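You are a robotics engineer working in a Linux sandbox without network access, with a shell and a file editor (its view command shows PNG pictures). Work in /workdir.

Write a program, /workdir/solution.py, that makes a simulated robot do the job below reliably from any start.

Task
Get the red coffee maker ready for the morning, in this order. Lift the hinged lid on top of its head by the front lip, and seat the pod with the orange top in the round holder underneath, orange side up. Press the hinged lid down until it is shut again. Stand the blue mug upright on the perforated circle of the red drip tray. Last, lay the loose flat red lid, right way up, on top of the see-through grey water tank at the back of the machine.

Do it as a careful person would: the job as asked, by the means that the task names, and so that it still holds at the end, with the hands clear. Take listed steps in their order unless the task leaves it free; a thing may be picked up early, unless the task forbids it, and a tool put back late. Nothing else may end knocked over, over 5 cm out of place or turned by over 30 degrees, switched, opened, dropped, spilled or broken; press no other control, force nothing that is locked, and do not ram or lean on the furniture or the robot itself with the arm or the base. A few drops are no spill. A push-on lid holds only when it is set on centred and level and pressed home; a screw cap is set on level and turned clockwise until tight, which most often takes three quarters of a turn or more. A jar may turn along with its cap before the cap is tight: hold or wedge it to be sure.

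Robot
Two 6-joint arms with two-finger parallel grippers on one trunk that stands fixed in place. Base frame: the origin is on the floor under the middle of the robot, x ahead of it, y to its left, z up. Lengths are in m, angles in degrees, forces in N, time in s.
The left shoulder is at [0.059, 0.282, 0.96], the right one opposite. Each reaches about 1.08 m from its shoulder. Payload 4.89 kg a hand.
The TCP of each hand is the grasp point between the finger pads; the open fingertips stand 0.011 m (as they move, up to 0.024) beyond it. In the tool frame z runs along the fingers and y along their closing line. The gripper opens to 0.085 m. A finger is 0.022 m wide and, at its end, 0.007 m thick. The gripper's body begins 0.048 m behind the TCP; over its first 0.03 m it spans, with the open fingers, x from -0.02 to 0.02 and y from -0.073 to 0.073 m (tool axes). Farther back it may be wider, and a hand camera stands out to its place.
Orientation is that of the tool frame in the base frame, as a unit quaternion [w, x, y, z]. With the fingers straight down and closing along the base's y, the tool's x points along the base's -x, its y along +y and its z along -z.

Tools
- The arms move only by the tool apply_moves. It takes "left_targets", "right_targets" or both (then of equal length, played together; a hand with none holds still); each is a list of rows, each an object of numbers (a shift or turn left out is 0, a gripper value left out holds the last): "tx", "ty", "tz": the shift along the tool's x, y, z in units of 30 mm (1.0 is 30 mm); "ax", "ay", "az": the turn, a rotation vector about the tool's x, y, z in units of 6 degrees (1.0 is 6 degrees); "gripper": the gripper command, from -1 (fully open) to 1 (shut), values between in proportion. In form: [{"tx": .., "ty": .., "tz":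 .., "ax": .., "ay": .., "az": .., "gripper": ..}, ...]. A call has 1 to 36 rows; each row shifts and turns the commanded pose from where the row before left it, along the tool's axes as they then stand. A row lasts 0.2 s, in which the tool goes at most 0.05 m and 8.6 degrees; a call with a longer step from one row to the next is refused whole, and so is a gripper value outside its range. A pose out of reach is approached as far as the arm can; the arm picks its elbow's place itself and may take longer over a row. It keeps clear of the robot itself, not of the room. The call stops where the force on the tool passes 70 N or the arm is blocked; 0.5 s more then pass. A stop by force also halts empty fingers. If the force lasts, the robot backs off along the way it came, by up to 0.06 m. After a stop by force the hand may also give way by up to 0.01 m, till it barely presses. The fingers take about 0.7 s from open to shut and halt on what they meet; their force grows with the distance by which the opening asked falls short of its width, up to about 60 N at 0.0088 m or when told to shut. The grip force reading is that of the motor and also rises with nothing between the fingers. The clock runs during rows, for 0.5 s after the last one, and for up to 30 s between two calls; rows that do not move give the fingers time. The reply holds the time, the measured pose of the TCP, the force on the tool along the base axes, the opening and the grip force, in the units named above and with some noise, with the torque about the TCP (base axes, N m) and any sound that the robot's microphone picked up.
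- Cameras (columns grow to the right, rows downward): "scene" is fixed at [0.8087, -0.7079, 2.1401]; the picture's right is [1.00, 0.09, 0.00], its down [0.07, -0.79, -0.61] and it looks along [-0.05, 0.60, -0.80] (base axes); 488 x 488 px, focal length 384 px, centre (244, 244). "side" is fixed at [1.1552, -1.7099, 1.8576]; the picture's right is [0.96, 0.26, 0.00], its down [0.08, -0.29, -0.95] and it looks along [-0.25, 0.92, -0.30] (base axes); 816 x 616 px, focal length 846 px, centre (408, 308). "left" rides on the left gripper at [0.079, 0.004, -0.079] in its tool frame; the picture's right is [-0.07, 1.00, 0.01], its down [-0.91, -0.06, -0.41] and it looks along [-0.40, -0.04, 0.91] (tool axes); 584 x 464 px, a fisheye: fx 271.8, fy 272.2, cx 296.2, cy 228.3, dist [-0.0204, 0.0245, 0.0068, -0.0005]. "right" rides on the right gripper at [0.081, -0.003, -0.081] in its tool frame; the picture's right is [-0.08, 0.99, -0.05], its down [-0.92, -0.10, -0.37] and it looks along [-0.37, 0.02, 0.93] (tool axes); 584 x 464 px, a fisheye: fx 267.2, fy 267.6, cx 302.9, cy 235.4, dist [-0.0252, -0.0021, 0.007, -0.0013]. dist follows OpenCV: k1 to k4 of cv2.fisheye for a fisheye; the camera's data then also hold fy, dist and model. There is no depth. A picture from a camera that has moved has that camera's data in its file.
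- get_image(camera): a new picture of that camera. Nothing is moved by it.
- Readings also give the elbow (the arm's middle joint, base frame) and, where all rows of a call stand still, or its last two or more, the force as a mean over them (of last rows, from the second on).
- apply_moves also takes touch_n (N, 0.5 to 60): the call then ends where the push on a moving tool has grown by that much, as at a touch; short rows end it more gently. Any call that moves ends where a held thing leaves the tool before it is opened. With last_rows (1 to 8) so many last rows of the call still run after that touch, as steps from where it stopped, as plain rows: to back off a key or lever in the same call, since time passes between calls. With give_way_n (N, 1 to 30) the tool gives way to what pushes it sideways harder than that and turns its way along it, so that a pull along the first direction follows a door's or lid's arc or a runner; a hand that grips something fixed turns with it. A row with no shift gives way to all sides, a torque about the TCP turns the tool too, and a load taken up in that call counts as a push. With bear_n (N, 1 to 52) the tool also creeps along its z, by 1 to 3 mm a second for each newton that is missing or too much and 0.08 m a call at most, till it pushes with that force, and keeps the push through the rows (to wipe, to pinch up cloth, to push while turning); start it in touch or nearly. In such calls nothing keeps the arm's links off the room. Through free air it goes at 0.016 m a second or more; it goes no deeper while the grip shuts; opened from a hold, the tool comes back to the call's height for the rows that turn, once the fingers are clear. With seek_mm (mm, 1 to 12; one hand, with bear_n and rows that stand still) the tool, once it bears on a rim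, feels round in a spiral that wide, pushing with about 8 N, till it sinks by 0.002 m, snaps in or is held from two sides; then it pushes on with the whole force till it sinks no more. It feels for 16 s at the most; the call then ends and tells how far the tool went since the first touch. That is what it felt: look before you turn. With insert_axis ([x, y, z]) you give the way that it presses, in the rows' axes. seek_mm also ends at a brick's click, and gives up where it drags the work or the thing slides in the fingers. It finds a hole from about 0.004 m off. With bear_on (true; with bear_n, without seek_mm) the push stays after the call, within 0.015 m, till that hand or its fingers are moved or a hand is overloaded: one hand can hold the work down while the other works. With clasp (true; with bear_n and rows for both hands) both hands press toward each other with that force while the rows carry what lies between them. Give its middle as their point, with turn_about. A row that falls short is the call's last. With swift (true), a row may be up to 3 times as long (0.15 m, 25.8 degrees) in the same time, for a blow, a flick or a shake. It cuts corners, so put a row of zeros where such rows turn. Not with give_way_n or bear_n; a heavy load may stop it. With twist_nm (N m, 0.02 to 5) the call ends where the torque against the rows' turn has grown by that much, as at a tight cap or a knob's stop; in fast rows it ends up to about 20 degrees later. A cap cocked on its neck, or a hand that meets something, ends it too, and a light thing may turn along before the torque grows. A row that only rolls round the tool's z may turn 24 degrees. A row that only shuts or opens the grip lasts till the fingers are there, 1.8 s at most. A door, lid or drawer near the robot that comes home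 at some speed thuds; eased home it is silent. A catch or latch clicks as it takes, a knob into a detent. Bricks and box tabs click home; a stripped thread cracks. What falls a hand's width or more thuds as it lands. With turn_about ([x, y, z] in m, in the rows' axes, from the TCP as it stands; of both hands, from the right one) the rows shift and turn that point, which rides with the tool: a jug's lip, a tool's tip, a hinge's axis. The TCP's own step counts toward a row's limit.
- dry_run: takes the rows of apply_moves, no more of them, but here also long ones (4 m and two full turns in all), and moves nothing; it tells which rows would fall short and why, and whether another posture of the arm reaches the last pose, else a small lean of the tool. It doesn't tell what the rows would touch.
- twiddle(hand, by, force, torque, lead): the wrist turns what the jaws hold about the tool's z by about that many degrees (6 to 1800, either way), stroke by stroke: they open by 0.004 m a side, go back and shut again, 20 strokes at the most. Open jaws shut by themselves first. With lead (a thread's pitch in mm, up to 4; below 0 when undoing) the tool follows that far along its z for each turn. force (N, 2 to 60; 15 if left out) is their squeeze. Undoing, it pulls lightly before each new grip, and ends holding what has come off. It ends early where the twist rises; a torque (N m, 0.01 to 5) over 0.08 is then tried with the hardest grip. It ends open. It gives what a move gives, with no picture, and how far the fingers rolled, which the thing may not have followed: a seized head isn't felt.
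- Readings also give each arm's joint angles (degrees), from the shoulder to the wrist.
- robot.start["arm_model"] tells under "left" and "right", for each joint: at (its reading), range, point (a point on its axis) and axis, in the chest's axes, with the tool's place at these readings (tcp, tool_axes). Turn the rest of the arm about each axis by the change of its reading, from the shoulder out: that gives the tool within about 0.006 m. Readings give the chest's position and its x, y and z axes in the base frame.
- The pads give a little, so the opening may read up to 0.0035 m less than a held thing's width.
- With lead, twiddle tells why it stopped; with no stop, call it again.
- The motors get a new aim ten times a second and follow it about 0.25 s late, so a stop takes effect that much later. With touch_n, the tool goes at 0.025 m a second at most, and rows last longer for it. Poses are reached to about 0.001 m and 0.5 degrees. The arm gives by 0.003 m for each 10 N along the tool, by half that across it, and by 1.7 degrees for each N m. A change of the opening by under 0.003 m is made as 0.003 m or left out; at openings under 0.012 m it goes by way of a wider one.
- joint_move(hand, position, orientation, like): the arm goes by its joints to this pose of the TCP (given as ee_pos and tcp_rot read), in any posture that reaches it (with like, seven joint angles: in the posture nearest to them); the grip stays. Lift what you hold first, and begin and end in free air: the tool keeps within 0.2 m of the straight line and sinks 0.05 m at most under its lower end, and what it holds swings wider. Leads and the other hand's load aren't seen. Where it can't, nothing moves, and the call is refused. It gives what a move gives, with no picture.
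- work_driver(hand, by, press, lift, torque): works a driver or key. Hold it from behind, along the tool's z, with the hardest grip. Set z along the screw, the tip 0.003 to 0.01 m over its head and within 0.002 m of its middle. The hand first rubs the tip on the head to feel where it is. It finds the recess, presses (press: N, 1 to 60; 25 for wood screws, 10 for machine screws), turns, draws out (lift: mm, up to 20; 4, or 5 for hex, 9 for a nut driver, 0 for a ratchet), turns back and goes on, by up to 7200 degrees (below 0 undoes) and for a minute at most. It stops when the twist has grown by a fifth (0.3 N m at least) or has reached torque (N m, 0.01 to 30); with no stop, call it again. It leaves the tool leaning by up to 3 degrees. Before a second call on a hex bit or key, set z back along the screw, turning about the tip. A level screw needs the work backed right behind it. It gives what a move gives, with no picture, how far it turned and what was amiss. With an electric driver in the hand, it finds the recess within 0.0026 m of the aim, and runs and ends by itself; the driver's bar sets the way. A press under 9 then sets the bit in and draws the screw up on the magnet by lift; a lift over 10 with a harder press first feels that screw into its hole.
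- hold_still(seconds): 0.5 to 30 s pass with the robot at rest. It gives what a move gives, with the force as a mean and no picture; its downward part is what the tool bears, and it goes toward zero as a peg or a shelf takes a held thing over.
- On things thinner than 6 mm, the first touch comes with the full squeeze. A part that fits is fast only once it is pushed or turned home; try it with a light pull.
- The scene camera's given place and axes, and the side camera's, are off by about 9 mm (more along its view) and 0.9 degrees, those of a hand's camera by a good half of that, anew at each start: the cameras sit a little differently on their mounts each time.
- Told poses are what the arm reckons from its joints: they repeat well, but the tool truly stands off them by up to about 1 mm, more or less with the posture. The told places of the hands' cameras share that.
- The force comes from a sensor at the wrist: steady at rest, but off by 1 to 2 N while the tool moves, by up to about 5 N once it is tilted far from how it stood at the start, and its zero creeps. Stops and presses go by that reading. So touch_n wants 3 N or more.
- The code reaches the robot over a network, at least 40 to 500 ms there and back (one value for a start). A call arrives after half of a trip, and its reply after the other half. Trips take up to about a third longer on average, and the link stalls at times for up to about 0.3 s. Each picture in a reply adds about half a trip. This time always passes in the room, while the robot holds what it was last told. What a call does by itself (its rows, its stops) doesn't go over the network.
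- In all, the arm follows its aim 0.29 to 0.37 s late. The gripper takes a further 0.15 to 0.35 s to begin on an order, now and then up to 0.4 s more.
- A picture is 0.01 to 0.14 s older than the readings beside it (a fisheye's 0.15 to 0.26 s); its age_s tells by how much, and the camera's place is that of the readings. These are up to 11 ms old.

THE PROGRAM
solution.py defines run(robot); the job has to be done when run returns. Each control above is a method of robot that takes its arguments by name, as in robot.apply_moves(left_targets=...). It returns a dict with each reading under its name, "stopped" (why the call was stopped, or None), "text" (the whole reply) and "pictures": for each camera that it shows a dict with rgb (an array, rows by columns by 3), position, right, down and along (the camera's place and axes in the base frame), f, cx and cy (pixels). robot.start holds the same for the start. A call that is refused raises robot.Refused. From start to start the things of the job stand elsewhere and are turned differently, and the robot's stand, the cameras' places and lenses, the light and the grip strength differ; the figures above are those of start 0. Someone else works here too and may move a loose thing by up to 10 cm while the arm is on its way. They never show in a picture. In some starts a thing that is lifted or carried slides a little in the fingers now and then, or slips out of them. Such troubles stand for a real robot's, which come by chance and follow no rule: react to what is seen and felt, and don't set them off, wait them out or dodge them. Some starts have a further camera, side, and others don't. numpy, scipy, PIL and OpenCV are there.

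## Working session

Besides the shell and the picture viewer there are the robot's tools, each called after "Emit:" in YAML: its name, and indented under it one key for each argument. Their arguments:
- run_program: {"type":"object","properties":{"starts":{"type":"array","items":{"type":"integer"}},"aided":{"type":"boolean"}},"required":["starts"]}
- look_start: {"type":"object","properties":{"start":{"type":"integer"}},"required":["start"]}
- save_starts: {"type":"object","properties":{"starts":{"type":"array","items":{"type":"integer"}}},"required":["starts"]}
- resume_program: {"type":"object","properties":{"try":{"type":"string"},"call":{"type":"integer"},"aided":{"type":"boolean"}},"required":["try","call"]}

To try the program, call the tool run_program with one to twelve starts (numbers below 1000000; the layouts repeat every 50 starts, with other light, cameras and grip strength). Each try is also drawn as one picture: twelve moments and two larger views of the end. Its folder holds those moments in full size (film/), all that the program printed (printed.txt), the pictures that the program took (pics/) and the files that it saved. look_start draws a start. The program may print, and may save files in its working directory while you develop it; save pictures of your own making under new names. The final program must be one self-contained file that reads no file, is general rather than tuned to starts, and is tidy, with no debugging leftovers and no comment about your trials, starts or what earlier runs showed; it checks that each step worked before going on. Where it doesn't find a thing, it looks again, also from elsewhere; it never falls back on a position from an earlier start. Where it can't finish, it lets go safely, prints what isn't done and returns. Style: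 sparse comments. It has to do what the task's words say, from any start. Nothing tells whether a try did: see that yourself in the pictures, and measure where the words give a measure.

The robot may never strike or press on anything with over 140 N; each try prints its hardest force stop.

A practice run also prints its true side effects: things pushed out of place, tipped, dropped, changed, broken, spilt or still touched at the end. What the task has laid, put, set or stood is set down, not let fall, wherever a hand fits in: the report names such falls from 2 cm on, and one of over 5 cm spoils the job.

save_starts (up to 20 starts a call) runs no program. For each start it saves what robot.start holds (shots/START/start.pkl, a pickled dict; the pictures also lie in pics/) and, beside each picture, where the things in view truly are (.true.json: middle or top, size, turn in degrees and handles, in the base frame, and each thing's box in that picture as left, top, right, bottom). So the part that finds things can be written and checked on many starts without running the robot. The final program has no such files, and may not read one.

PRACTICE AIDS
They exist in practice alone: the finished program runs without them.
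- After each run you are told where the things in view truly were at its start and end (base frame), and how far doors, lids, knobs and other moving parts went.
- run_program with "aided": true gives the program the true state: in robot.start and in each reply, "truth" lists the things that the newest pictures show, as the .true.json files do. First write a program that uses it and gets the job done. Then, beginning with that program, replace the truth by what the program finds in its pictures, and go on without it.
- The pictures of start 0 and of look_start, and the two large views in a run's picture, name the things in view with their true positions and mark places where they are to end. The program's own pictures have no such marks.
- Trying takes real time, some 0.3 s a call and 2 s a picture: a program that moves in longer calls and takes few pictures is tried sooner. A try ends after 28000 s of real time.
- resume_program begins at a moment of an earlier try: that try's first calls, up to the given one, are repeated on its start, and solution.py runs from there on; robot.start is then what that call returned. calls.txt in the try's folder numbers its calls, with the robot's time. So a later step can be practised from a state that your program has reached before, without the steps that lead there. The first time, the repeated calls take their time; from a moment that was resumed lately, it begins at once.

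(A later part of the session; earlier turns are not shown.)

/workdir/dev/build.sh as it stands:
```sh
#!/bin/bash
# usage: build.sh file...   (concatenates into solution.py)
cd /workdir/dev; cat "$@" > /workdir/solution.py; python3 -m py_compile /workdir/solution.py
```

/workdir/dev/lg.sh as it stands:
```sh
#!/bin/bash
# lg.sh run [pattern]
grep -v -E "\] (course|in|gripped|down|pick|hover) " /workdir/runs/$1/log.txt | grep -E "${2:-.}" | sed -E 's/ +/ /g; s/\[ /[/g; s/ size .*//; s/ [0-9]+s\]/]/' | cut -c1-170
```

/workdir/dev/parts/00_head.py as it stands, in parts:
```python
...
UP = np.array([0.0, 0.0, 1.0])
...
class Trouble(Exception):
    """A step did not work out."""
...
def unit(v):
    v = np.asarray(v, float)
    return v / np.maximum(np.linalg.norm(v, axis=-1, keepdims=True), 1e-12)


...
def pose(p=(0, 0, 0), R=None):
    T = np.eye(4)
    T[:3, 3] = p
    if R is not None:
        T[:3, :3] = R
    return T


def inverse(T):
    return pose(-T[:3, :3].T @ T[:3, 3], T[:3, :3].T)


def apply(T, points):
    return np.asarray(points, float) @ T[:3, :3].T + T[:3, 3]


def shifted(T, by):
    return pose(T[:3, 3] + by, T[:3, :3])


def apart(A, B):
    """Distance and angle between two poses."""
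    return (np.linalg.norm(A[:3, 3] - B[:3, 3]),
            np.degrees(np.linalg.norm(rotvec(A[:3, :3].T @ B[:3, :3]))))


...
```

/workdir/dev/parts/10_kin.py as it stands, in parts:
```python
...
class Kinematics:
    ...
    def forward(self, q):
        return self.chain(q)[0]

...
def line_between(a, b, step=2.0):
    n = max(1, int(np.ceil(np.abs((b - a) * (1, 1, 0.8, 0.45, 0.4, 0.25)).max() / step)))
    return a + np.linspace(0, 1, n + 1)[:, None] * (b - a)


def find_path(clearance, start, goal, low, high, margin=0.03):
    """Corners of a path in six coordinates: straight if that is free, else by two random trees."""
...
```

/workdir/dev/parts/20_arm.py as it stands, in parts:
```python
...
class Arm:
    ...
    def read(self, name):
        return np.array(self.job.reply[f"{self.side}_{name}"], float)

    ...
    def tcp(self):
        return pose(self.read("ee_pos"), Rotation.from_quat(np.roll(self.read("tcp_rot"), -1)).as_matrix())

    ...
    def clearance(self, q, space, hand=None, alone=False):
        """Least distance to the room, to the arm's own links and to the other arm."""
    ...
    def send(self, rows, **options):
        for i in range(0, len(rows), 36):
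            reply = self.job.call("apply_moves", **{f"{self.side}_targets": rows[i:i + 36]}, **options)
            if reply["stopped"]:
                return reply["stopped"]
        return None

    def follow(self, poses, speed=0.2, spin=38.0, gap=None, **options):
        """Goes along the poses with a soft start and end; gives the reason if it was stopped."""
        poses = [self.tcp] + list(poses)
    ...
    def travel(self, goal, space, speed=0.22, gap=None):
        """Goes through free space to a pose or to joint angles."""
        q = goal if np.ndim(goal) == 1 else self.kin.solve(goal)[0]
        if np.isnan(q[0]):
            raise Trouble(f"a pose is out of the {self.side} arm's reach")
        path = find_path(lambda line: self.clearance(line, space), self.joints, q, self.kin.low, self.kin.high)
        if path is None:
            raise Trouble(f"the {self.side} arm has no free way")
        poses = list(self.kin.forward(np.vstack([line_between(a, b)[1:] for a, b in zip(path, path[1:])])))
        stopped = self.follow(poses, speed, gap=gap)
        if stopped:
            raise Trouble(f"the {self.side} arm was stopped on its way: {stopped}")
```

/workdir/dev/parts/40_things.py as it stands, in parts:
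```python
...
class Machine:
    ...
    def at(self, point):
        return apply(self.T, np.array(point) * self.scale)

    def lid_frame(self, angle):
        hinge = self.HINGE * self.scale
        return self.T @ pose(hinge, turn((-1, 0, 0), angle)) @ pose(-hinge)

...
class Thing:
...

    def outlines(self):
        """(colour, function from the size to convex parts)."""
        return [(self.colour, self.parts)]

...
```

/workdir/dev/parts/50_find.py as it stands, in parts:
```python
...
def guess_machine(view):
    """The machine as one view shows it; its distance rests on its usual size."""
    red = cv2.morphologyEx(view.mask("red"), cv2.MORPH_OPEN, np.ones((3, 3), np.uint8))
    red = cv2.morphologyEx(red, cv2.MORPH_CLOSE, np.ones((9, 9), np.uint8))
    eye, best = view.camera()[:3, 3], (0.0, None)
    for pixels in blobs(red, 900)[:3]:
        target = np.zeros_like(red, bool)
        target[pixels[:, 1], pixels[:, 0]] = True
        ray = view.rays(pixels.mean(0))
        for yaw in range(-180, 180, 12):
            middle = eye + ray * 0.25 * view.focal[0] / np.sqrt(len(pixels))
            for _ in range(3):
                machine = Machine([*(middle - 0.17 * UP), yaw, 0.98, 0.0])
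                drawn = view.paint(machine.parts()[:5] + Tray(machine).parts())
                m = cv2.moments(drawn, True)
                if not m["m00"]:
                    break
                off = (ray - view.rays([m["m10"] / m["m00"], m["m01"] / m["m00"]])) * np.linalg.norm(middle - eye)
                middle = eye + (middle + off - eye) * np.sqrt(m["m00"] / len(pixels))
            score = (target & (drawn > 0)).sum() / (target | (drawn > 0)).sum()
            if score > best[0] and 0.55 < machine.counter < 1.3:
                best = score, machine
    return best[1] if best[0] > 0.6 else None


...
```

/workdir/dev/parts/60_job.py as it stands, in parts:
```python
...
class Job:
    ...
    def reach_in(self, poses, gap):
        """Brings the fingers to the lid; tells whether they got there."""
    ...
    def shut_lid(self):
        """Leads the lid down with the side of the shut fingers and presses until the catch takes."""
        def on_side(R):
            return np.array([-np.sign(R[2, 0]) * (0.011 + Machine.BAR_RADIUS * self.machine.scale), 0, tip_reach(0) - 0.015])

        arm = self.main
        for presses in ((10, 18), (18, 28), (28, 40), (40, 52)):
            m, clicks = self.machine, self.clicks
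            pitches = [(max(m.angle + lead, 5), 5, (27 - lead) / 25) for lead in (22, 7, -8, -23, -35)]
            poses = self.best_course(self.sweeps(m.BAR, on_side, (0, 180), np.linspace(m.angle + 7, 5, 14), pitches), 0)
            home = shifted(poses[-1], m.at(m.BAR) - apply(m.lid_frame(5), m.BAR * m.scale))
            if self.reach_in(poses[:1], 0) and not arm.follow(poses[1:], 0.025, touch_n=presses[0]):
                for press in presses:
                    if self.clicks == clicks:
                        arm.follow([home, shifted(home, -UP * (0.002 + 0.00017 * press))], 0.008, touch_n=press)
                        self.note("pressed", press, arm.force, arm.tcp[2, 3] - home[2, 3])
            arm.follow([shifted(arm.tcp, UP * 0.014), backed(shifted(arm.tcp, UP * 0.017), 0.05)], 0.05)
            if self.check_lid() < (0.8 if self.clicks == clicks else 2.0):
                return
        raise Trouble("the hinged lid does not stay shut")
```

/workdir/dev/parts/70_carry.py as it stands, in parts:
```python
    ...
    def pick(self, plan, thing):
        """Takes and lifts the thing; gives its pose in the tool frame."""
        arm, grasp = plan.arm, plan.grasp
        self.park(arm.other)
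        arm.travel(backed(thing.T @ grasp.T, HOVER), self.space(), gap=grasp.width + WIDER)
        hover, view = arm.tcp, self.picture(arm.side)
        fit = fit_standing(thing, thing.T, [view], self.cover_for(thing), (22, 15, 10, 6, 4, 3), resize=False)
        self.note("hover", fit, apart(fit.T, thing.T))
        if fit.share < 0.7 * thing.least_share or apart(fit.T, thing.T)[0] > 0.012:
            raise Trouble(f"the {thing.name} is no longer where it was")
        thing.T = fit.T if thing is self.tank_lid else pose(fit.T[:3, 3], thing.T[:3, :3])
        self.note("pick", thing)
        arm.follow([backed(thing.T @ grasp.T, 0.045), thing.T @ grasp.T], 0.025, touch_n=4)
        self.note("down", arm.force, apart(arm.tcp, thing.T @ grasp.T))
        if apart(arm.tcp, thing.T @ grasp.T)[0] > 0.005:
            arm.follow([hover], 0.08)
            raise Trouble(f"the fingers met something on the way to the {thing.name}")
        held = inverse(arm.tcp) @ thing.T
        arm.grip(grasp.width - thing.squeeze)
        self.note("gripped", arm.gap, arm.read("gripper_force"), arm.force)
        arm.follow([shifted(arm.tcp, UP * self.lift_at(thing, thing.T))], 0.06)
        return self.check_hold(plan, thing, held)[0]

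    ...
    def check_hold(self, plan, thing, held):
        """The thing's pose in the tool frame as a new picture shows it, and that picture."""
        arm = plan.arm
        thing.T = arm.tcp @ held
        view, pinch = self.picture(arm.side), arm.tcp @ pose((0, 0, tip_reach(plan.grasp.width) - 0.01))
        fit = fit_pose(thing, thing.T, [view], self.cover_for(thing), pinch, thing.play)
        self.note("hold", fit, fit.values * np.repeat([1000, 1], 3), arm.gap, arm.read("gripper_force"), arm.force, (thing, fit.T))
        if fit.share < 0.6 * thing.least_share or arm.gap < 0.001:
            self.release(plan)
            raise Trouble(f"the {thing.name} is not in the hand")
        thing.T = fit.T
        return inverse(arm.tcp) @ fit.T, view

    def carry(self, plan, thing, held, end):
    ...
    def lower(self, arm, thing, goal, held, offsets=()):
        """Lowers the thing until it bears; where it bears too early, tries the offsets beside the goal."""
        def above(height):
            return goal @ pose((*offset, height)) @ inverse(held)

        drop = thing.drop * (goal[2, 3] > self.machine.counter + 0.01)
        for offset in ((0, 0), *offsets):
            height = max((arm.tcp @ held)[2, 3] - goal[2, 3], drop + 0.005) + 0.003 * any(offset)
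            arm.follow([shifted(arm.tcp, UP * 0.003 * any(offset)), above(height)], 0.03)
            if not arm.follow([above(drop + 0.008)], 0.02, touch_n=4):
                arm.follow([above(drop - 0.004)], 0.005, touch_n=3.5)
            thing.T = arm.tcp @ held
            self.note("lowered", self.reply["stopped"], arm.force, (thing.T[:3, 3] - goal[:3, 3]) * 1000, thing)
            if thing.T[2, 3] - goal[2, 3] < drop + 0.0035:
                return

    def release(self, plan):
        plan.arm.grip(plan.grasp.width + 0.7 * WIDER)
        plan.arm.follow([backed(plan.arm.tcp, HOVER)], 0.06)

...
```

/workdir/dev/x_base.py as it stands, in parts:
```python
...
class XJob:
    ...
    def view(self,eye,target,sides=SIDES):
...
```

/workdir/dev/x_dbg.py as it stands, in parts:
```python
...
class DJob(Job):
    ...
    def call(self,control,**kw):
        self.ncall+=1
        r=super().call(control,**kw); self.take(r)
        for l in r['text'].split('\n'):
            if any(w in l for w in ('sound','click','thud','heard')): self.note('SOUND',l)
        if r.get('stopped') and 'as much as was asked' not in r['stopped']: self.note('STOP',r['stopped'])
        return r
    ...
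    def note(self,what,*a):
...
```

```bash
cd /workdir; dev/lg.sh 020_start3 | head -70; dev/lg.sh 020_start21 "pressed|SOUND|recheck"
```

```text
[14 p7] survey fit 0.61/692 angle 0.2 /-0.0 err [-0.7 -0.5 -0.6] yaw 0.2 z0 0.1 circle [-0.5 0.1 -0.1]
[18 p7] twisted [0.7 -2.1 5.5]
[19 p7] swept [-0.1 -1.4 2.3] [0.0006 0.3864]
[23 p9] recheck fit 0.56/216 angle 44.2 /43.4 err [0.4 -0.8 -0.6] yaw 0.5
[31 p11] recheck fit 0.59/257 angle 76.2 /75.9 err [0.1 -0.3 -0.6] yaw 0.4
[35 p13] located fit 0.86/32 pod err [-0.5 -1.3 0.4] yaw 0.0 lean 0.0/0
[35 p13] plan pod 2.2 left False 35.0 0.0454
[42 p15] hold fit 0.99/66 [2.1 -0.5 -1.6 0.1 -0.6 -0. ] 0.0452 22.5 [0.6 -0.2 0.9] pod err [-0.9 0.5 2.8] yaw 0.0 lean 0.6/0
[43 p15] carried False None
[44 p16] hold fit 0.97/65 [0.1 -0. -0. -0.4 1.4 -0.6] 0.0452 22.3 [-0.3 -0.2 1.7] pod err [0.1 -0.3 3. ] yaw 0.0 lean 1.4/0
[45 p16] carried True None
[46 p17] hold fit 0.80/53 [1.9 -0.1 -1.5 0.6 -1.5 0.1] 0.0452 22.7 [-0.2 -0.8 1.6] pod err [0.1 0.6 5. ] yaw 0.0 lean 1.6/1
[46 p17] recheck fit 0.65/250 angle 76.3 /75.9 err [-0.5 -0.1 -0.6] yaw 0.5
[49 p17] lowered TOUCH [0.2 -0.6 3.2] [0.5 0.3 15.1] pod err [-0.3 -0.1 5. ] yaw 0.0 lean 0.4/1
[52 p17] lowered TOUCH [0.6 -0.5 2.8] [1.3 -3.1 15.6] pod err [0.6 0.3 5.5] yaw 0.0 lean 0.1/1
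[55 p17] lowered TOUCH [0.7 -0.6 2.6] [-1.5 2.7 15.4] pod err [-0.2 0.2 5.4] yaw 0.0 lean 0.2/1
[58 p17] lowered TOUCH [0.6 0. 2.9] [-2.8 -1.4 15.8] pod err [0.5 0.1 5.7] yaw 0.0 lean 0.1/1
[61 p17] lowered TOUCH [0.1 -0.4 2.7] [2.7 1.5 15.7] pod err [-0.2 0. 5.6] yaw 0.0 lean 0.7/1
[63 p17] lowered TOUCH [0. -0.1 1.7] [2.4 -3.9 18.7] pod err [-0.4 0.6 5.6] yaw 0.0 lean 0.0/1
[65 p17] lowered TOUCH [0.5 -0.8 1.7] [-2.2 3. 21.5] pod err [0.1 0.6 5.4] yaw 0.0 lean 0.1/1
[68 p17] lowered TOUCH [0.7 -0.7 2.6] [0.5 -0.1 15.5] pod err [-0.3 0.4 5.4] yaw 0.0 lean 0.2/1
[73 p19] inspect fit 0.57/60 [-2.8 -0.1 -0.5] pod err [-1.4 0.4 -0.5] yaw 0.0 lean 2.4/0
[79 p19] pressed 10.0 [1.1 -0.9 6.6] 0.0061
[80 p19] pressed 18.0 [0.6 0.4 7.9] 0.0056
[84 p21] recheck fit 0.56/189 angle 2.9 /2.6 err [-0.1 -0. -0.6] yaw 0.4
[89 p21] pressed 18.0 [1.5 0.3 6.8] 0.0059
[90 p21] pressed 28.0 [5.8 -5.6 32.8] 0.0042
[94 p23] recheck fit 0.52/176 angle 3.0 /2.6 err [0.1 -0.3 -0.6] yaw 0.3
[99 p23] pressed 28.0 [6.5 -5. 29. ] 0.0039
[100 p23] pressed 40.0 [6.4 -12.9 52.9] 0.0022
[104 p25] recheck fit 0.55/177 angle 2.8 /2.6 err [0.5 0.1 -0.6] yaw -0.3
[109 p25] pressed 40.0 [6.2 -6.5 31.7] 0.0036
[110 p25] SOUND heard: click
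[110 p25] pressed 52.0 [4.4 -13.9 55.8] -0.0003
[114 p27] recheck fit 0.54/171 angle 0.5 /0.1 err [0.7 0.6 -0.6] yaw 1.7
[119 p30] tray fit 0.96/207 [0.3 -0.5 0.2]
[128 p35] located fit 0.60/184 mug err [-0. -0.2 0.9] yaw -1.5 lean 0.0/0
[128 p35] plan mug 3.0 right False 45.0 0.0125
[134 p37] hold fit 0.40/125 [2.5 -0.1 -1.5 0.6 0.3 -0.4] 0.0137 64.3 [-1.2 0.8 -3.5] mug err [2. 1.4 3.2] yaw 1.1 lean 0.6/0
[135 p37] carried False None
[136 p38] hold fit 0.39/121 [0. -0. 0. 0.3 0. 0.2] 0.0137 63.3 [-1. -0.3 -4.4] mug err [-0.4 -2.9 2.9] yaw 0.7 lean 0.3/0
[137 p38] carried True None
[138 p39] hold fit 0.53/87 [-0.2 0. 0.5 -0.9 0.2 -0.2] 0.0137 64.0 [-0.6 -1. -4.6] mug err [-0.8 -2. 2. ] yaw 0.2 lean 0.9/0
[141 p39] lowered TOUCH [-0.1 -0.9 -2.4] [-0.5 -0.6 3.8] mug err [-0.5 -2.3 2.7] yaw 0.8 lean 0.1/1
[146 p41] inspect fit 0.48/155 [-3.6 -0.7 0.3] mug err [-3.4 -1.7 -0.4] yaw -0.4 lean 1.6/0
[149 p43] located fit 1.00/108 tank lid err [-1.7 -0.6 0.3] yaw 0.1 lean 0.0/0
[149 p43] plan tank lid 0.8 right True 12.0 0.0074
[155 p45] hold fit 0.96/138 [0. -0.2 -2.5 0.4 0.5 0.3] 0.0074 63.6 [1. 0. -0.3] tank lid err [-0.9 0.2 1.8] yaw -0.4 lean 0.7/0
[156 p45] carried True None
[157 p46] hold fit 0.94/135 [0.6 -0.1 0.6 0.1 0.1 0. ] 0.0074 63.6 [1.1 0.5 -0.6] tank lid err [-0.7 -0.2 1.5] yaw 0.2 lean 0.3/1
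[160 p46] lowered TOUCH [1.3 0.7 -0.5] [-0.6 0.6 2. ] tank lid err [-0.9 -0.1 2.3] yaw -0.2 lean 0.6/0
[165 p48] located fit 0.99/109 tank lid err [-1.5 -0.7 0.3] yaw -0.6 lean 0.0/0
[165 p48] plan tank lid 1.6 left False 42.0 0.0074
[172 p50] hold fit 0.94/112 [0.5 -0.2 -2.2 0.3 0.1 -0.1] 0.0074 63.7 [-0.5 -1.2 1. ] tank lid err [-0.8 1.2 1.9] yaw 0.0 lean 0.2/0
[173 p50] carried False None
[174 p51] hold fit 0.97/58 [-3.9 -0. 5.1 -0.2 0.7 -0. ] 0.0074 63.9 [-0.5 -1.4 2.3] tank lid err [-0.9 0.7 2. ] yaw 0.6 lean 0.8/0
[175 p51] carried True None
[176 p52] hold fit 0.88/71 [-1.9 -0.2 -0. 0.1 0.7 0.6] 0.0074 64.1 [-0.4 -1.2 2.4] tank lid err [-1.3 1.5 0.6] yaw -0.3 lean 1.1/1
[179 p52] lowered TOUCH [0.3 -1.1 3.5] [-0.9 0.2 1.7] tank lid err [-1.6 1.3 0.6] yaw -0.3 lean 0.2/0
[186 p55] inspect fit 0.88/209 [1.4 -1.1 1.2] tank lid err [-0.3 0.2 0. ] yaw -0.1 lean 0.8/0
[23 p9] recheck fit 0.63/281 angle 44.0 /43.1 err [0.4 0.6 0.8] yaw 0.2
[31 p11] recheck fit 0.65/342 angle 77.4 /76.6 err [0. 0.8 0.8] yaw -0.2
[46 p17] recheck fit 0.61/146 angle 76.8 /76.6 err [-1.3 1.5 0.8] yaw -0.0
[60 p19] pressed 10.0 [3. 3.1 2. ] 0.0047
[61 p19] SOUND heard: click
[61 p19] pressed 18.0 [5.7 -1.1 16.3] 0.0001
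[65 p21] recheck fit 0.64/242 angle 0.7 /0.2 err [-0.7 0.5 0.8] yaw 0.5
```

```bash
cd /workdir/dev; cat > ed.py <<'EOF'
def sub(p,a,b):
    p='/workdir/dev/'+p; s=open(p).read()
    assert s.count(a)==1,(p,s.count(a),a[:60])
    open(p,'w').write(s.replace(a,b))
EOF
python3 - <<'EOF'
from ed import sub
sub('parts/20_arm.py','''                return reply["stopped"]
        return None
''','''                return reply["stopped"]
            if "out of reach" in reply["text"]:
                return "out of reach"
        return None
''')
sub('parts/20_arm.py','''        path = find_path(lambda line: self.clearance(line, space), self.joints, q, self.kin.low, self.kin.high)
        if path is None:
            raise Trouble(f"the {self.side} arm has no free way")
        poses = list(self.kin.forward(np.vstack([line_between(a, b)[1:] for a, b in zip(path, path[1:])])))
        stopped = self.follow(poses, speed, gap=gap)
        if stopped:
''','''        path = find_path(lambda line: self.clearance(line, space), self.joints, q, self.kin.low, self.kin.high)
        if path is None:
            raise Trouble(f"the {self.side} arm has no free way")
        poses = list(self.kin.forward(np.vstack([line_between(a, b)[1:] for a, b in zip(path, path[1:])])))
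        stopped = self.follow(poses, speed, gap=gap)
        if stopped and (np.array(apart(self.tcp, poses[-1])) > (0.005, 2.0)).any():
''')
sub('parts/60_job.py','''        for presses in ((10, 18), (18, 28), (28, 40), (40, 52)):
''','''        for _ in range(3):
''')
sub('parts/60_job.py','''            home = shifted(poses[-1], m.at(m.BAR) - apply(m.lid_frame(5), m.BAR * m.scale))
            if self.reach_in(poses[:1], 0) and not arm.follow(poses[1:], 0.025, touch_n=presses[0]):
                for press in presses:
                    if self.clicks == clicks:
                        arm.follow([home, shifted(home, -UP * (0.002 + 0.00017 * press))], 0.008, touch_n=press)
                        self.note("pressed", press, arm.force, arm.tcp[2, 3] - home[2, 3])
''','''            if self.reach_in(poses[:1], 0) and not arm.follow(poses[1:], 0.025, touch_n=12):
                for _ in range(22):
                    push = arm.force
                    if self.clicks > clicks or np.linalg.norm(push) > 61:
                        break
                    arm.follow([shifted(arm.tcp, push * (1e-4, 1e-4, 0) * (push[2] > 15) - UP * 0.0016)])
                    self.note("pressed", arm.force, (arm.tcp[:3, 3] - poses[-1][:3, 3]) * 1000)
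''')
sub('parts/70_carry.py','''        if fit.share < 0.7 * thing.least_share or apart(fit.T, thing.T)[0] > 0.012:
            raise Trouble(f"the {thing.name} is no longer where it was")
        thing.T = fit.T if thing is self.tank_lid else pose(fit.T[:3, 3], thing.T[:3, :3])
''','''        if fit.share < 0.7 * thing.least_share or apart(fit.T, thing.T)[0] > 0.012:
            raise Trouble(f"the {thing.name} is no longer where it was")
        if thing.shows_well(view):
            thing.T = fit.T if thing is self.tank_lid else pose(fit.T[:3, 3], thing.T[:3, :3])
''')
sub('parts/70_carry.py','''        if fit.share < 0.6 * thing.least_share or arm.gap < 0.001:
            self.release(plan)
            raise Trouble(f"the {thing.name} is not in the hand")
        thing.T = fit.T
        return inverse(arm.tcp) @ fit.T, view
''','''        seen = fit.share > 0.6 * thing.least_share and thing.shows_well(view)
        if arm.gap < 0.001 or (not seen and arm.gap < plan.grasp.width - thing.squeeze + 0.001):
            self.release(plan)
            raise Trouble(f"the {thing.name} is not in the hand")
        if seen:
            thing.T = fit.T
        return inverse(arm.tcp) @ thing.T, view
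''')
sub('parts/70_carry.py','''< drop + 0.0035:''','''< 2 * drop + 0.0045:''')
sub('parts/40_things.py','''    def outlines(self):
        """(colour''','''    def shows_well(self, view):
        """A flat top seen edge-on tells little."""
        return unit(view.told[:3, 3] - apply(self.T, UP * self.seen_at)) @ self.T[:3, 2] > 0.42

    def outlines(self):
        """(colour''')
EOF
sed -i "s/        if r.get('stopped') and/        if 'out of reach' in r['text']: self.note('REACH',[l for l in r['text'].split('\\\\n') if 'out of reach' in l][0])\n        if r.get('stopped') and/" x_dbg.py; grep -n REACH x_dbg.py; ./build.sh parts/*.py x_dbg.py
```

```text
23:        if 'out of reach' in r['text']: self.note('REACH',[l for l in r['text'].split('\n') if 'out of reach' in l][0])
```

Emit:
run_program:
  starts: [0,3,2,4,5,6]
  aided: true

```text
start 0: the program ran to its end; ended at 408 s after 182 calls; force stops 0; side effects: none; picture: runs/023_start0/film.png
truly, at the start (base frame, m): coffee maker lid middle [0.873, 0.19, 1.343], turned to -0.0 degrees (shut 0.0, open 80.0); mild coffee pod middle [0.841, -0.068, 1.046], turned -44.0 degrees; mug middle [0.644, -0.504, 1.076], turned -8.0 degrees; drip tray top [0.848, 0.155, 1.062], turned -33.0 degrees; water tank lid middle [0.878, -0.203, 1.034], turned -44.0 degrees; coffee maker water tank middle [0.966, 0.319, 1.187], turned 153.0 degrees; pod coffee maker middle [0.923, 0.239, 1.171], turned -28.0 degrees; coffee maker drip tray middle [0.864, 0.142, 1.043], turned -33.0 degrees
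truly, at the end (base frame, m): coffee maker lid middle [0.872, 0.19, 1.344], turned to 0.3 degrees (shut 0.0, open 80.0); mild coffee pod middle [0.865, 0.176, 1.303], turned -31.0 degrees; mug middle [0.835, 0.168, 1.116], turned 137.0 degrees; drip tray top [0.848, 0.155, 1.062], turned -33.0 degrees; water tank lid middle [0.964, 0.321, 1.3], turned -28.0 degrees; coffee maker water tank middle [0.966, 0.318, 1.187], turned 152.0 degrees
truly, parts that move: coffee maker lid turns from 0 (shut) to 80 (open) degrees: -0 at the start, -0 to 76.9 on the way, 0.3 at the end; eight ounce brew button slides from 0 (shut) to 2 (open) mm: -0 at the start, -0 to -0 on the way, -0 at the end; six ounce brew button slides from 0 (shut) to 2 (open) mm: -0 at the start, -0 to -0 on the way, -0 at the end; coffee maker power button slides from 0 (shut) to 2 (open) mm: -0 at the start, -0 to -0 on the way, -0 at the end; tap lever turns from 0 (shut) to 55 (open) degrees: 0 at the start, 0 to 0 on the way, 0 at the end; tap spout turns from 0 (shut) to -60 (open) degrees: 0 at the start, 0 to 0 on the way, 0 at the end; drying rack link turns from 0 (shut) to 85 (open) degrees: -0 at the start, -0 to -0 on the way, -0 at the end; drying rack link turns from 0 (shut) to 85 (open) degrees: -0 at the start, -0 to -0 on the way, -0 at the end

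start 3: the program ran to its end; ended at 342 s after 145 calls; force stops 0; side effects: none; picture: runs/023_start3/film.png
truly, at the start (base frame, m): coffee maker lid middle [0.865, 0.152, 1.221], turned to -0.0 degrees (shut 0.0, open 80.0); mild coffee pod middle [0.772, -0.064, 0.944], turned -103.0 degrees; pod holder top [0.857, 0.138, 1.162], turned -31.0 degrees; mug middle [0.606, -0.477, 0.97], turned 37.0 degrees; drip tray top [0.843, 0.116, 0.957], turned -28.0 degrees; water tank lid middle [0.864, -0.128, 0.933], turned 71.0 degrees; coffee maker water tank middle [0.96, 0.27, 1.075], turned 149.0 degrees
truly, at the end (base frame, m): coffee maker lid middle [0.848, 0.153, 1.223], turned to 2.6 degrees (shut 0.0, open 80.0); mild coffee pod middle [0.833, 0.141, 1.183], turned -91.0 degrees; mug middle [0.606, -0.477, 0.97], turned 37.0 degrees; drip tray top [0.829, 0.103, 0.957], turned -42.0 degrees; water tank lid middle [0.864, -0.128, 0.933], turned 71.0 degrees; coffee maker water tank middle [0.979, 0.222, 1.075], turned 126.0 degrees; pod coffee maker middle [0.909, 0.173, 1.06], turned -54.0 degrees; eight ounce brew button middle [0.908, 0.108, 1.074], slid to -0.0 (shut 0.0, open 0.002); six ounce brew button middle [0.908, 0.108, 1.043], slid to -0.0 (shut 0.0, open 0.002); coffee maker power button middle [0.908, 0.108, 1.008], slid to -0.0 (shut 0.0, open 0.002); coffee maker drip tray middle [0.842, 0.088, 0.94], turned -42.0 degrees
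truly, parts that move: coffee maker lid turns from 0 (shut) to 80 (open) degrees: -0 at the start, -0 to 76.3 on the way, 2.6 at the end; eight ounce brew button slides from 0 (shut) to 2 (open) mm: -0 at the start, -0 to -0 on the way, -0 at the end; six ounce brew button slides from 0 (shut) to 2 (open) mm: -0 at the start, -0 to -0 on the way, -0 at the end; coffee maker power button slides from 0 (shut) to 2 (open) mm: -0 at the start, -0 to -0 on the way, -0 at the end; tap lever turns from 0 (shut) to 55 (open) degrees: 0 at the start, 0 to 0 on the way, 0 at the end; tap spout turns from 0 (shut) to -60 (open) degrees: 0 at the start, 0 to 0 on the way, 0 at the end
the hinged lid does not stay shut")
<run_path>.Trouble: the hinged lid does not stay shut

start 2: the program ran to its end; ended at 434 s after 217 calls; force stops 0; side effects: tank lid on the floor; tank lid was dropped, not set down; picture: runs/023_start2/film.png
truly, at the start (base frame, m): coffee maker lid middle [0.813, 0.37, 1.11], turned to -0.0 degrees (shut 0.0, open 80.0); mild coffee pod middle [0.715, 0.119, 0.838], turned -123.0 degrees; pod holder top [0.808, 0.355, 1.052], turned -19.0 degrees; mug middle [0.778, -0.162, 0.86], turned -70.0 degrees; drip tray top [0.797, 0.34, 0.848], turned -31.0 degrees; water tank lid middle [0.853, 0.061, 0.828], turned 180.0 degrees; coffee maker water tank middle [0.879, 0.504, 0.967], turned 161.0 degrees
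truly, at the end (base frame, m): coffee maker lid middle [0.811, 0.371, 1.11], turned to 0.2 degrees (shut 0.0, open 80.0); mild coffee pod middle [0.807, 0.358, 1.073], turned -133.0 degrees; pod holder top [0.806, 0.356, 1.052], turned -19.0 degrees; mug middle [0.798, 0.323, 0.891], turned -94.0 degrees; drip tray top [0.797, 0.34, 0.848], turned -31.0 degrees; water tank lid middle [0.477, 0.893, 0.018], turned 145.0 degrees; coffee maker water tank middle [0.878, 0.503, 0.967], turned 161.0 degrees; pod coffee maker middle [0.85, 0.422, 0.953], turned -19.0 degrees; coffee maker plug middle [0.896, 0.568, 0.831], turned 19.0 degrees; coffee maker cord middle [0.94, 0.578, 0.833]; paper towel roll middle [0.989, 0.668, 0.968], turned -23.0 degrees; eight ounce brew button middle [0.886, 0.369, 0.966], slid to -0.0 (shut 0.0, open 0.002); six ounce brew button middle [0.886, 0.369, 0.936], slid to -0.0 (shut 0.0, open 0.002); paper towel stand middle [0.986, 0.669, 0.973], turned -23.0 degrees; coffee maker power button middle [0.886, 0.369, 0.901], slid to -0.0 (shut 0.0, open 0.002); coffee maker drip tray middle [0.813, 0.328, 0.833], turned -31.0 degrees
truly, parts that move: coffee maker lid turns from 0 (shut) to 80 (open) degrees: -0 at the start, -0 to 76.5 on the way, 0.2 at the end; eight ounce brew button slides from 0 (shut) to 2 (open) mm: -0 at the start, -0 to -0 on the way, -0 at the end; six ounce brew button slides from 0 (shut) to 2 (open) mm: -0 at the start, -0 to -0 on the way, -0 at the end; coffee maker power button slides from 0 (shut) to 2 (open) mm: -0 at the start, -0 to -0 on the way, -0 at the end; tap spout turns from 0 (shut) to -60 (open) degrees: 0 at the start, 0 to 0 on the way, 0 at the end; tap lever turns from 0 (shut) to 55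 (open) degrees: 0 at the start, 0 to 0 on the way, 0 at the end; drying rack link turns from 0 (shut) to 85 (open) degrees: -0 at the start, -0 to -0 on the way, -0 at the end; drying rack link turns from 0 (shut) to 85 (open) degrees: -0 at the start, -0 to -0 on the way, -0 at the end
9, in bring
    raise Trouble(why)
<run_path>.Trouble: the tank lid is nowhere to be seen

start 4: the program ran to its end; ended at 349 s after 152 calls; force stops 0; side effects: none; picture: runs/023_start4/film.png
truly, at the start (base frame, m): coffee maker lid middle [0.447, 0.767, 1.39], turned to -0.0 degrees (shut 0.0, open 80.0); mild coffee pod middle [0.537, 0.496, 1.083], turned 16.0 degrees; mug middle [0.632, 0.336, 1.114], turned -100.0 degrees; drip tray top [0.463, 0.72, 1.099], turned 24.0 degrees; water tank lid middle [0.733, 0.502, 1.071], turned -123.0 degrees; coffee maker water tank middle [0.421, 0.934, 1.229], turned -163.0 degrees; pod coffee maker middle [0.449, 0.84, 1.212], turned 16.0 degrees; coffee maker drip tray middle [0.484, 0.726, 1.08], turned 24.0 degrees; eight ounce brew button middle [0.516, 0.815, 1.228], slid to -0.0 (shut 0.0, open 0.002); six ounce brew button middle [0.516, 0.815, 1.193], slid to -0.0 (shut 0.0, open 0.002); coffee maker power button middle [0.516, 0.815, 1.154], slid to -0.0 (shut 0.0, open 0.002); coffee maker plug middle [0.431, 1.017, 1.081], turned -52.0 degrees; coffee maker cord middle [0.44, 1.009, 1.069]; paper towel roll middle [0.357, 1.157, 1.23], turned 84.0 degrees
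truly, at the end (base frame, m): coffee maker lid middle [0.447, 0.767, 1.391], turned to 0.3 degrees (shut 0.0, open 80.0); mild coffee pod middle [0.452, 0.752, 1.348], turned 14.0 degrees; mug middle [0.459, 0.706, 1.155], turned -94.0 degrees; drip tray top [0.463, 0.72, 1.099], turned 24.0 degrees; water tank lid middle [0.424, 0.934, 1.345], turned 19.0 degrees; coffee maker water tank middle [0.423, 0.933, 1.229], turned -163.0 degrees
truly, parts that move: coffee maker lid turns from 0 (shut) to 80 (open) degrees: -0 at the start, -0 to 77 on the way, 0.3 at the end; eight ounce brew button slides from 0 (shut) to 2 (open) mm: -0 at the start, -0 to -0 on the way, -0 at the end; six ounce brew button slides from 0 (shut) to 2 (open) mm: -0 at the start, -0 to -0 on the way, -0 at the end; coffee maker power button slides from 0 (shut) to 2 (open) mm: -0 at the start, -0 to -0 on the way, -0 at the end; tap spout turns from 0 (shut) to -60 (open) degrees: 0 at the start, 0 to 0 on the way, 0 at the end; tap lever turns from 0 (shut) to 55 (open) degrees: 0 at the start, 0 to 0 on the way, 0 at the end; drying rack link turns from 0 (shut) to 85 (open) degrees: -0 at the start, -0 to -0 on the way, -0 at the end; drying rack link turns from 0 (shut) to 85 (open) degrees: -0 at the start, -0 to -0 on the way, -0 at the end

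start 5: the program ran to its end; ended at 416 s after 177 calls; force stops 0; side effects: none; picture: runs/023_start5/film.png
truly, at the start (base frame, m): coffee maker lid middle [0.888, 0.088, 1.213], turned to -0.0 degrees (shut 0.0, open 80.0); mild coffee pod middle [0.724, -0.184, 0.942], turned 180.0 degrees; pod holder top [0.88, 0.074, 1.155], turned -32.0 degrees; mug middle [0.657, -0.291, 0.969], turned -142.0 degrees; drip tray top [0.86, 0.056, 0.956], turned -23.0 degrees; water tank lid middle [0.861, -0.241, 0.931], turned -4.0 degrees; coffee maker water tank middle [0.982, 0.202, 1.071], turned 148.0 degrees
truly, at the end (base frame, m): coffee maker lid middle [0.867, 0.081, 1.213], turned to 0.3 degrees (shut 0.0, open 80.0); mild coffee pod middle [0.857, 0.07, 1.176], turned -121.0 degrees; pod holder top [0.856, 0.071, 1.155], turned -47.0 degrees; mug middle [0.84, 0.028, 1.005], turned -121.0 degrees; drip tray top [0.847, 0.044, 0.956], turned -35.0 degrees; water tank lid middle [0.987, 0.169, 1.173], turned -47.0 degrees; coffee maker water tank middle [0.988, 0.169, 1.071], turned 133.0 degrees
truly, parts that move: coffee maker lid turns from 0 (shut) to 80 (open) degrees: -0 at the start, -0 to 77.1 on the way, 0.3 at the end; eight ounce brew button slides from 0 (shut) to 2 (open) mm: -0 at the start, -0 to -0 on the way, -0 at the end; six ounce brew button slides from 0 (shut) to 2 (open) mm: -0 at the start, -0 to -0 on the way, -0 at the end; coffee maker power button slides from 0 (shut) to 2 (open) mm: -0 at the start, -0 to -0 on the way, -0 at the end; tap lever turns from 0 (shut) to 55 (open) degrees: 0 at the start, 0 to 0 on the way, 0 at the end; tap spout turns from 0 (shut) to -60 (open) degrees: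 0 at the start, 0 to 0 on the way, 0 at the end; drying rack link turns from 0 (shut) to 85 (open) degrees: 0 at the start, 0 to 0 on the way, 0 at the end

start 6: the program ran to its end; ended at 296 s after 145 calls; force stops 0; side effects: drip tray was pushed out of place; picture: runs/023_start6/film.png
truly, at the start (base frame, m): coffee maker lid middle [0.817, 0.336, 1.294], turned to -0.0 degrees (shut 0.0, open 80.0); mild coffee pod middle [0.684, -0.025, 0.989], turned 131.0 degrees; pod holder top [0.812, 0.319, 1.229], turned -18.0 degrees; mug middle [0.784, -0.245, 1.016], turned 125.0 degrees; drip tray top [0.798, 0.277, 1.004], turned -1.0 degrees; water tank lid middle [0.894, -0.008, 0.978], turned 171.0 degrees; coffee maker water tank middle [0.889, 0.486, 1.134], turned 162.0 degrees; pod coffee maker middle [0.859, 0.394, 1.118], turned -18.0 degrees; coffee maker drip tray middle [0.818, 0.275, 0.985], turned -1.0 degrees; eight ounce brew button middle [0.901, 0.335, 1.133], slid to -0.0 (shut 0.0, open 0.002); six ounce brew button middle [0.901, 0.335, 1.098], slid to -0.0 (shut 0.0, open 0.002); coffee maker power button middle [0.901, 0.335, 1.06], slid to -0.0 (shut 0.0, open 0.002)
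truly, at the end (base frame, m): coffee maker lid middle [0.777, 0.32, 1.297], turned to 2.6 degrees (shut 0.0, open 80.0); mild coffee pod middle [0.761, 0.308, 1.252], turned 140.0 degrees; pod holder top [0.763, 0.307, 1.229], turned -47.0 degrees; mug middle [0.784, -0.245, 1.016], turned 125.0 degrees; drip tray top [0.767, 0.244, 1.004], turned -22.0 degrees; water tank lid middle [0.894, -0.008, 0.978], turned 171.0 degrees; coffee maker water tank middle [0.913, 0.419, 1.134], turned 134.0 degrees; pod coffee maker middle [0.841, 0.351, 1.118], turned -47.0 degrees; eight ounce brew button middle [0.849, 0.28, 1.133], slid to -0.0 (shut 0.0, open 0.002); six ounce brew button middle [0.849, 0.28, 1.098], slid to -0.0 (shut 0.0, open 0.002); coffee maker power button middle [0.849, 0.28, 1.06], slid to -0.0 (shut 0.0, open 0.002); coffee maker drip tray middle [0.785, 0.234, 0.985], turned -22.0 degrees
truly, parts that move: coffee maker lid turns from 0 (shut) to 80 (open) degrees: -0 at the start, -0 to 76.9 on the way, 2.6 at the end; eight ounce brew button slides from 0 (shut) to 2 (open) mm: -0 at the start, -0 to -0 on the way, -0 at the end; six ounce brew button slides from 0 (shut) to 2 (open) mm: -0 at the start, -0 to -0 on the way, -0 at the end; coffee maker power button slides from 0 (shut) to 2 (open) mm: -0 at the start, -0 to -0 on the way, -0 at the end; tap lever turns from 0 (shut) to 55 (open) degrees: 0 at the start, 0 to 0 on the way, 0 at the end; tap spout turns from 0 (shut) to -60 (open) degrees: 0 at the start, 0 to 0 on the way, 0 at the end
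the hinged lid does not stay shut")
<run_path>.Trouble: the hinged lid does not stay shut
```

```bash
cd /workdir; for s in 3 6 5 0; do echo == $s; dev/lg.sh 023_start$s "pressed|SOUND|recheck|STOP|REACH" | tail -n +4 | head -26 | cut -c1-100; done; echo; dev/lg.sh 023_start2 | grep -A14 "plan tank"
```

```text
== 3
[60 p19] pressed [0.4 -1.2 4.5] [-0.2 0.5 -2.3]
[61 p19] pressed [0.3 -0.9 4.4] [0.1 0.8 -3.4]
[62 p19] pressed [1. -1.6 7.4] [-0.1 0.8 -3.8]
[63 p19] pressed [2.3 -1.9 10. ] [-0.3 0.5 -4.1]
[64 p19] pressed [2.8 -2.3 12.1] [-0.4 0.5 -4.2]
[65 p19] pressed [4.2 -2.8 15.9] [-0.5 0.4 -4.4]
[66 p19] pressed [1.4 -0.9 17.3] [-0.5 0.4 -4.4]
[67 p19] pressed [2.4 -1.3 21.1] [-0.7 0.3 -4.6]
[68 p19] pressed [3.3 -1.6 23.5] [-0.6 0.1 -4.8]
[69 p19] pressed [2. -2.4 27. ] [-0.7 0.1 -4.9]
[70 p19] pressed [1.5 -2.1 28.4] [-1.2 -0.4 -5.1]
[71 p19] pressed [1.9 -3.3 32. ] [-1.3 -0.6 -5.3]
[72 p19] pressed [2.1 -4.1 34. ] [-1.8 -1.2 -5.5]
[73 p19] pressed [1. -4.1 35.4] [-2.4 -2. -5.9]
[74 p19] pressed [1.1 -5.7 39.1] [-2.6 -2.6 -6.1]
[75 p19] pressed [-0.1 -5.7 40.9] [-3.2 -3.1 -6.4]
[76 p19] pressed [-1.7 -5.3 42.8] [-4. -4. -6.9]
[77 p19] pressed [-1.5 -6.7 44.8] [-4.6 -5.4 -7.5]
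[78 p19] pressed [-1.3 -7.8 48.2] [-5.8 -6.6 -7.7]
[79 p19] pressed [-2.6 -7.4 50. ] [-5.9 -7.3 -8.2]
[80 p19] pressed [-2. -9.3 53.2] [-6.6 -8.4 -8.9]
[81 p19] pressed [-3.7 -8.5 53.7] [-7.3 -9.4 -9.2]
[85 p21] recheck fit 0.69/231 angle 2.9 /2.6 err [-0.5 -0.1 -0.8] yaw -0.0
[90 p21] pressed [0.3 -1.3 4. ] [-0.6 0.5 -1.7]
[91 p21] pressed [0.4 -1.4 3.7] [-0.4 0.4 -2.7]
[92 p21] pressed [0.5 -1.6 6.9] [-0.7 0.3 -3.7]
== 6
[60 p19] pressed [0.3 0.8 4. ] [-0.7 1. -2.8]
[61 p19] pressed [0.3 0.9 3.9] [-0.8 0.9 -3.8]
[62 p19] pressed [0. 0.2 3.6] [-0.7 1. -5.8]
[63 p19] pressed [-1.6 0.2 6.3] [-0.8 1. -6.1]
[64 p19] pressed [-0.1 -0.5 10.6] [-0.8 0.9 -6.3]
[65 p19] pressed [1.1 -0.4 13.1] [-0.8 0.8 -6.5]
[66 p19] pressed [2.6 -0.8 17.4] [-0.9 0.7 -6.7]
[67 p19] pressed [3.7 -0.6 19.7] [-0.9 0.6 -6.8]
[68 p19] pressed [4.4 -1.3 21.9] [-1. 0.6 -7. ]
[69 p19] pressed [3.4 -1.3 25.6] [-1.2 0.7 -7.1]
[70 p19] pressed [4.2 -1.4 28. ] [-1.3 0.7 -7.2]
[71 p19] pressed [1.9 -0.4 30.8] [-1.5 -0.2 -7.8]
[72 p19] pressed [3.7 -2.5 33.8] [-1.7 -0.4 -8. ]
[73 p19] pressed [2.7 -2.8 37.8] [-1.9 -0.9 -7.9]
[74 p19] pressed [3.2 -3.9 39.8] [-2.1 -1.7 -8.3]
[75 p19] pressed [1.5 -3.6 41.7] [-2.2 -2.3 -8.4]
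[76 p19] pressed [1.9 -5.1 45.8] [-3. -3.5 -9.1]
[77 p19] pressed [1.9 -5.8 48.1] [-3.2 -4. -9.3]
[78 p19] pressed [0. -5.6 49.8] [-3.5 -4.9 -9.7]
[79 p19] pressed [0.4 -6.9 51.5] [-3.9 -5.7 -9.8]
[80 p19] pressed [1.2 -8.5 55.3] [-4.4 -7.2 -10.4]
[81 p19] pressed [0.7 -9.1 57.9] [-5. -8. -10.9]
[85 p21] recheck fit 0.65/248 angle 2.6 /2.6 err [1.8 -0.8 1.4] yaw -0.3
[90 p21] pressed [-0.1 0.4 3.2] [-0.3 -0.9 -0.9]
[91 p21] pressed [0.3 1.1 3.5] [-0.5 -0.8 -3.1]
[92 p21] pressed [0. 0.8 3.3] [-0.5 -0.9 -4. ]
== 5
[60 p19] pressed [-0.2 4.1 -3.4] [-0.2 0.2 -2.2]
[61 p19] pressed [-0.5 4.7 -3. ] [-0.1 0.1 -3.8]
[62 p19] pressed [-0.6 4.8 -1.5] [-0.2 0.1 -4.3]
[63 p19] pressed [0.6 4.2 1.9] [-0.5 0.2 -4.5]
[64 p19] pressed [1.7 3.6 6.1] [-0.6 0.2 -4.8]
[65 p19] pressed [-0.4 4.1 7.6] [-0.6 0.1 -4.8]
[66 p19] pressed [1.2 3.3 11.5] [-0.6 -0.1 -5. ]
[67 p19] pressed [1.8 2.9 13.5] [-0.7 -0.1 -5.1]
[68 p19] pressed [3. 2.4 17.2] [-0.8 -0.2 -5.3]
[69 p19] pressed [4. -0.1 19.7] [-1. -0.2 -5.4]
[70 p19] pressed [2.7 -0.3 22.9] [-1.3 0. -5.7]
[71 p19] pressed [3.5 -0.5 25.2] [-1.4 0. -5.8]
[72 p19] pressed [2.2 -0.6 28.5] [-1.5 0. -6. ]
[73 p19] pressed [2.9 -0.9 30.6] [-1.6 0. -6.1]
[74 p19] pressed [3.1 -1.3 33.1] [-1.8 -0.5 -6.2]
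[75 p19] pressed [2.1 -1.8 36. ] [-2.5 -1.3 -6.6]
[76 p19] pressed [1.2 -2. 38.4] [-2.8 -1.7 -6.9]
[77 p19] SOUND heard: click
[77 p19] pressed [-0.3 -1.3 37.2] [-2.9 -1.6 -9.4]
[81 p21] recheck fit 0.73/221 angle -0.0 /0.1 err [0.1 1. 0.1] yaw 0.5
== 0
[67 p22] pressed [-0.5 -7.8 1.2] [1.3 -0.6 -2. ]
[68 p22] pressed [-0.1 -8. 3.8] [0.9 -0.5 -3. ]
[69 p22] pressed [1. -7.9 5.8] [0.9 -0.7 -3.3]
[70 p22] pressed [2.4 -8.7 9.4] [0.7 -0.9 -3.8]
[71 p22] pressed [3.5 -8.6 11.9] [0.6 -1. -4.1]
[72 p22] pressed [4.7 -11. 14.9] [0.4 -1.1 -4.3]
[73 p22] pressed [5.7 -11. 18. ] [-0.3 -1. -4.6]
[74 p22] pressed [2.8 -10. 17.1] [-0.6 -1.9 -6.6]
[75 p22] SOUND heard: click
[75 p22] pressed [0.9 -7.5 18.3] [-0.8 -2.4 -7.4]
[79 p24] recheck fit 0.60/227 angle 0.5 /0.1 err [-0.3 0.2 -0.5] yaw 0.4

[105 p37] plan tank lid 1.8 left False 12.0 0.0073
[111 p39] hold fit 0.94/153 [0.3 0.1 -2.2 0.1 -0.3 0.1] 0.0075 58.1 [0.2 -0.1 -1.1] tank lid err [0.7 0. 1.4] yaw 0.0 lean 0.3/0
[112 p39] SOUND heard: thud
[112 p39] STOP stopped in row 30 (left hand): the held thing left the tool; the commanded pose is now the measured one
[112 p39] carried False stopped in row 30 (left hand): the held thing left the tool; the commanded pose is now the measured one
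[113 p40] hold fit 0.00/0 [0. 0. 0. 0. 0. 0.] 0.0 41.3 [-0.5 0.2 -0.1] tank lid err [227.4 2.2 316.1] yaw -32.0 lean 0.5/75
[114 p40] SOUND heard: thud, thud
[115 p40] TROUBLE the tank lid is not in the hand
[132 p49] TROUBLE the tank lid is nowhere to be seen
[149 p58] TROUBLE the tank lid is nowhere to be seen
[166 p67] TROUBLE the tank lid is nowhere to be seen
[183 p76] TROUBLE the tank lid is nowhere to be seen
[200 p85] TROUBLE the tank lid is nowhere to be seen
[217 p94] TROUBLE the tank lid is nowhere to be seen
Traceback (most recent call last):
```

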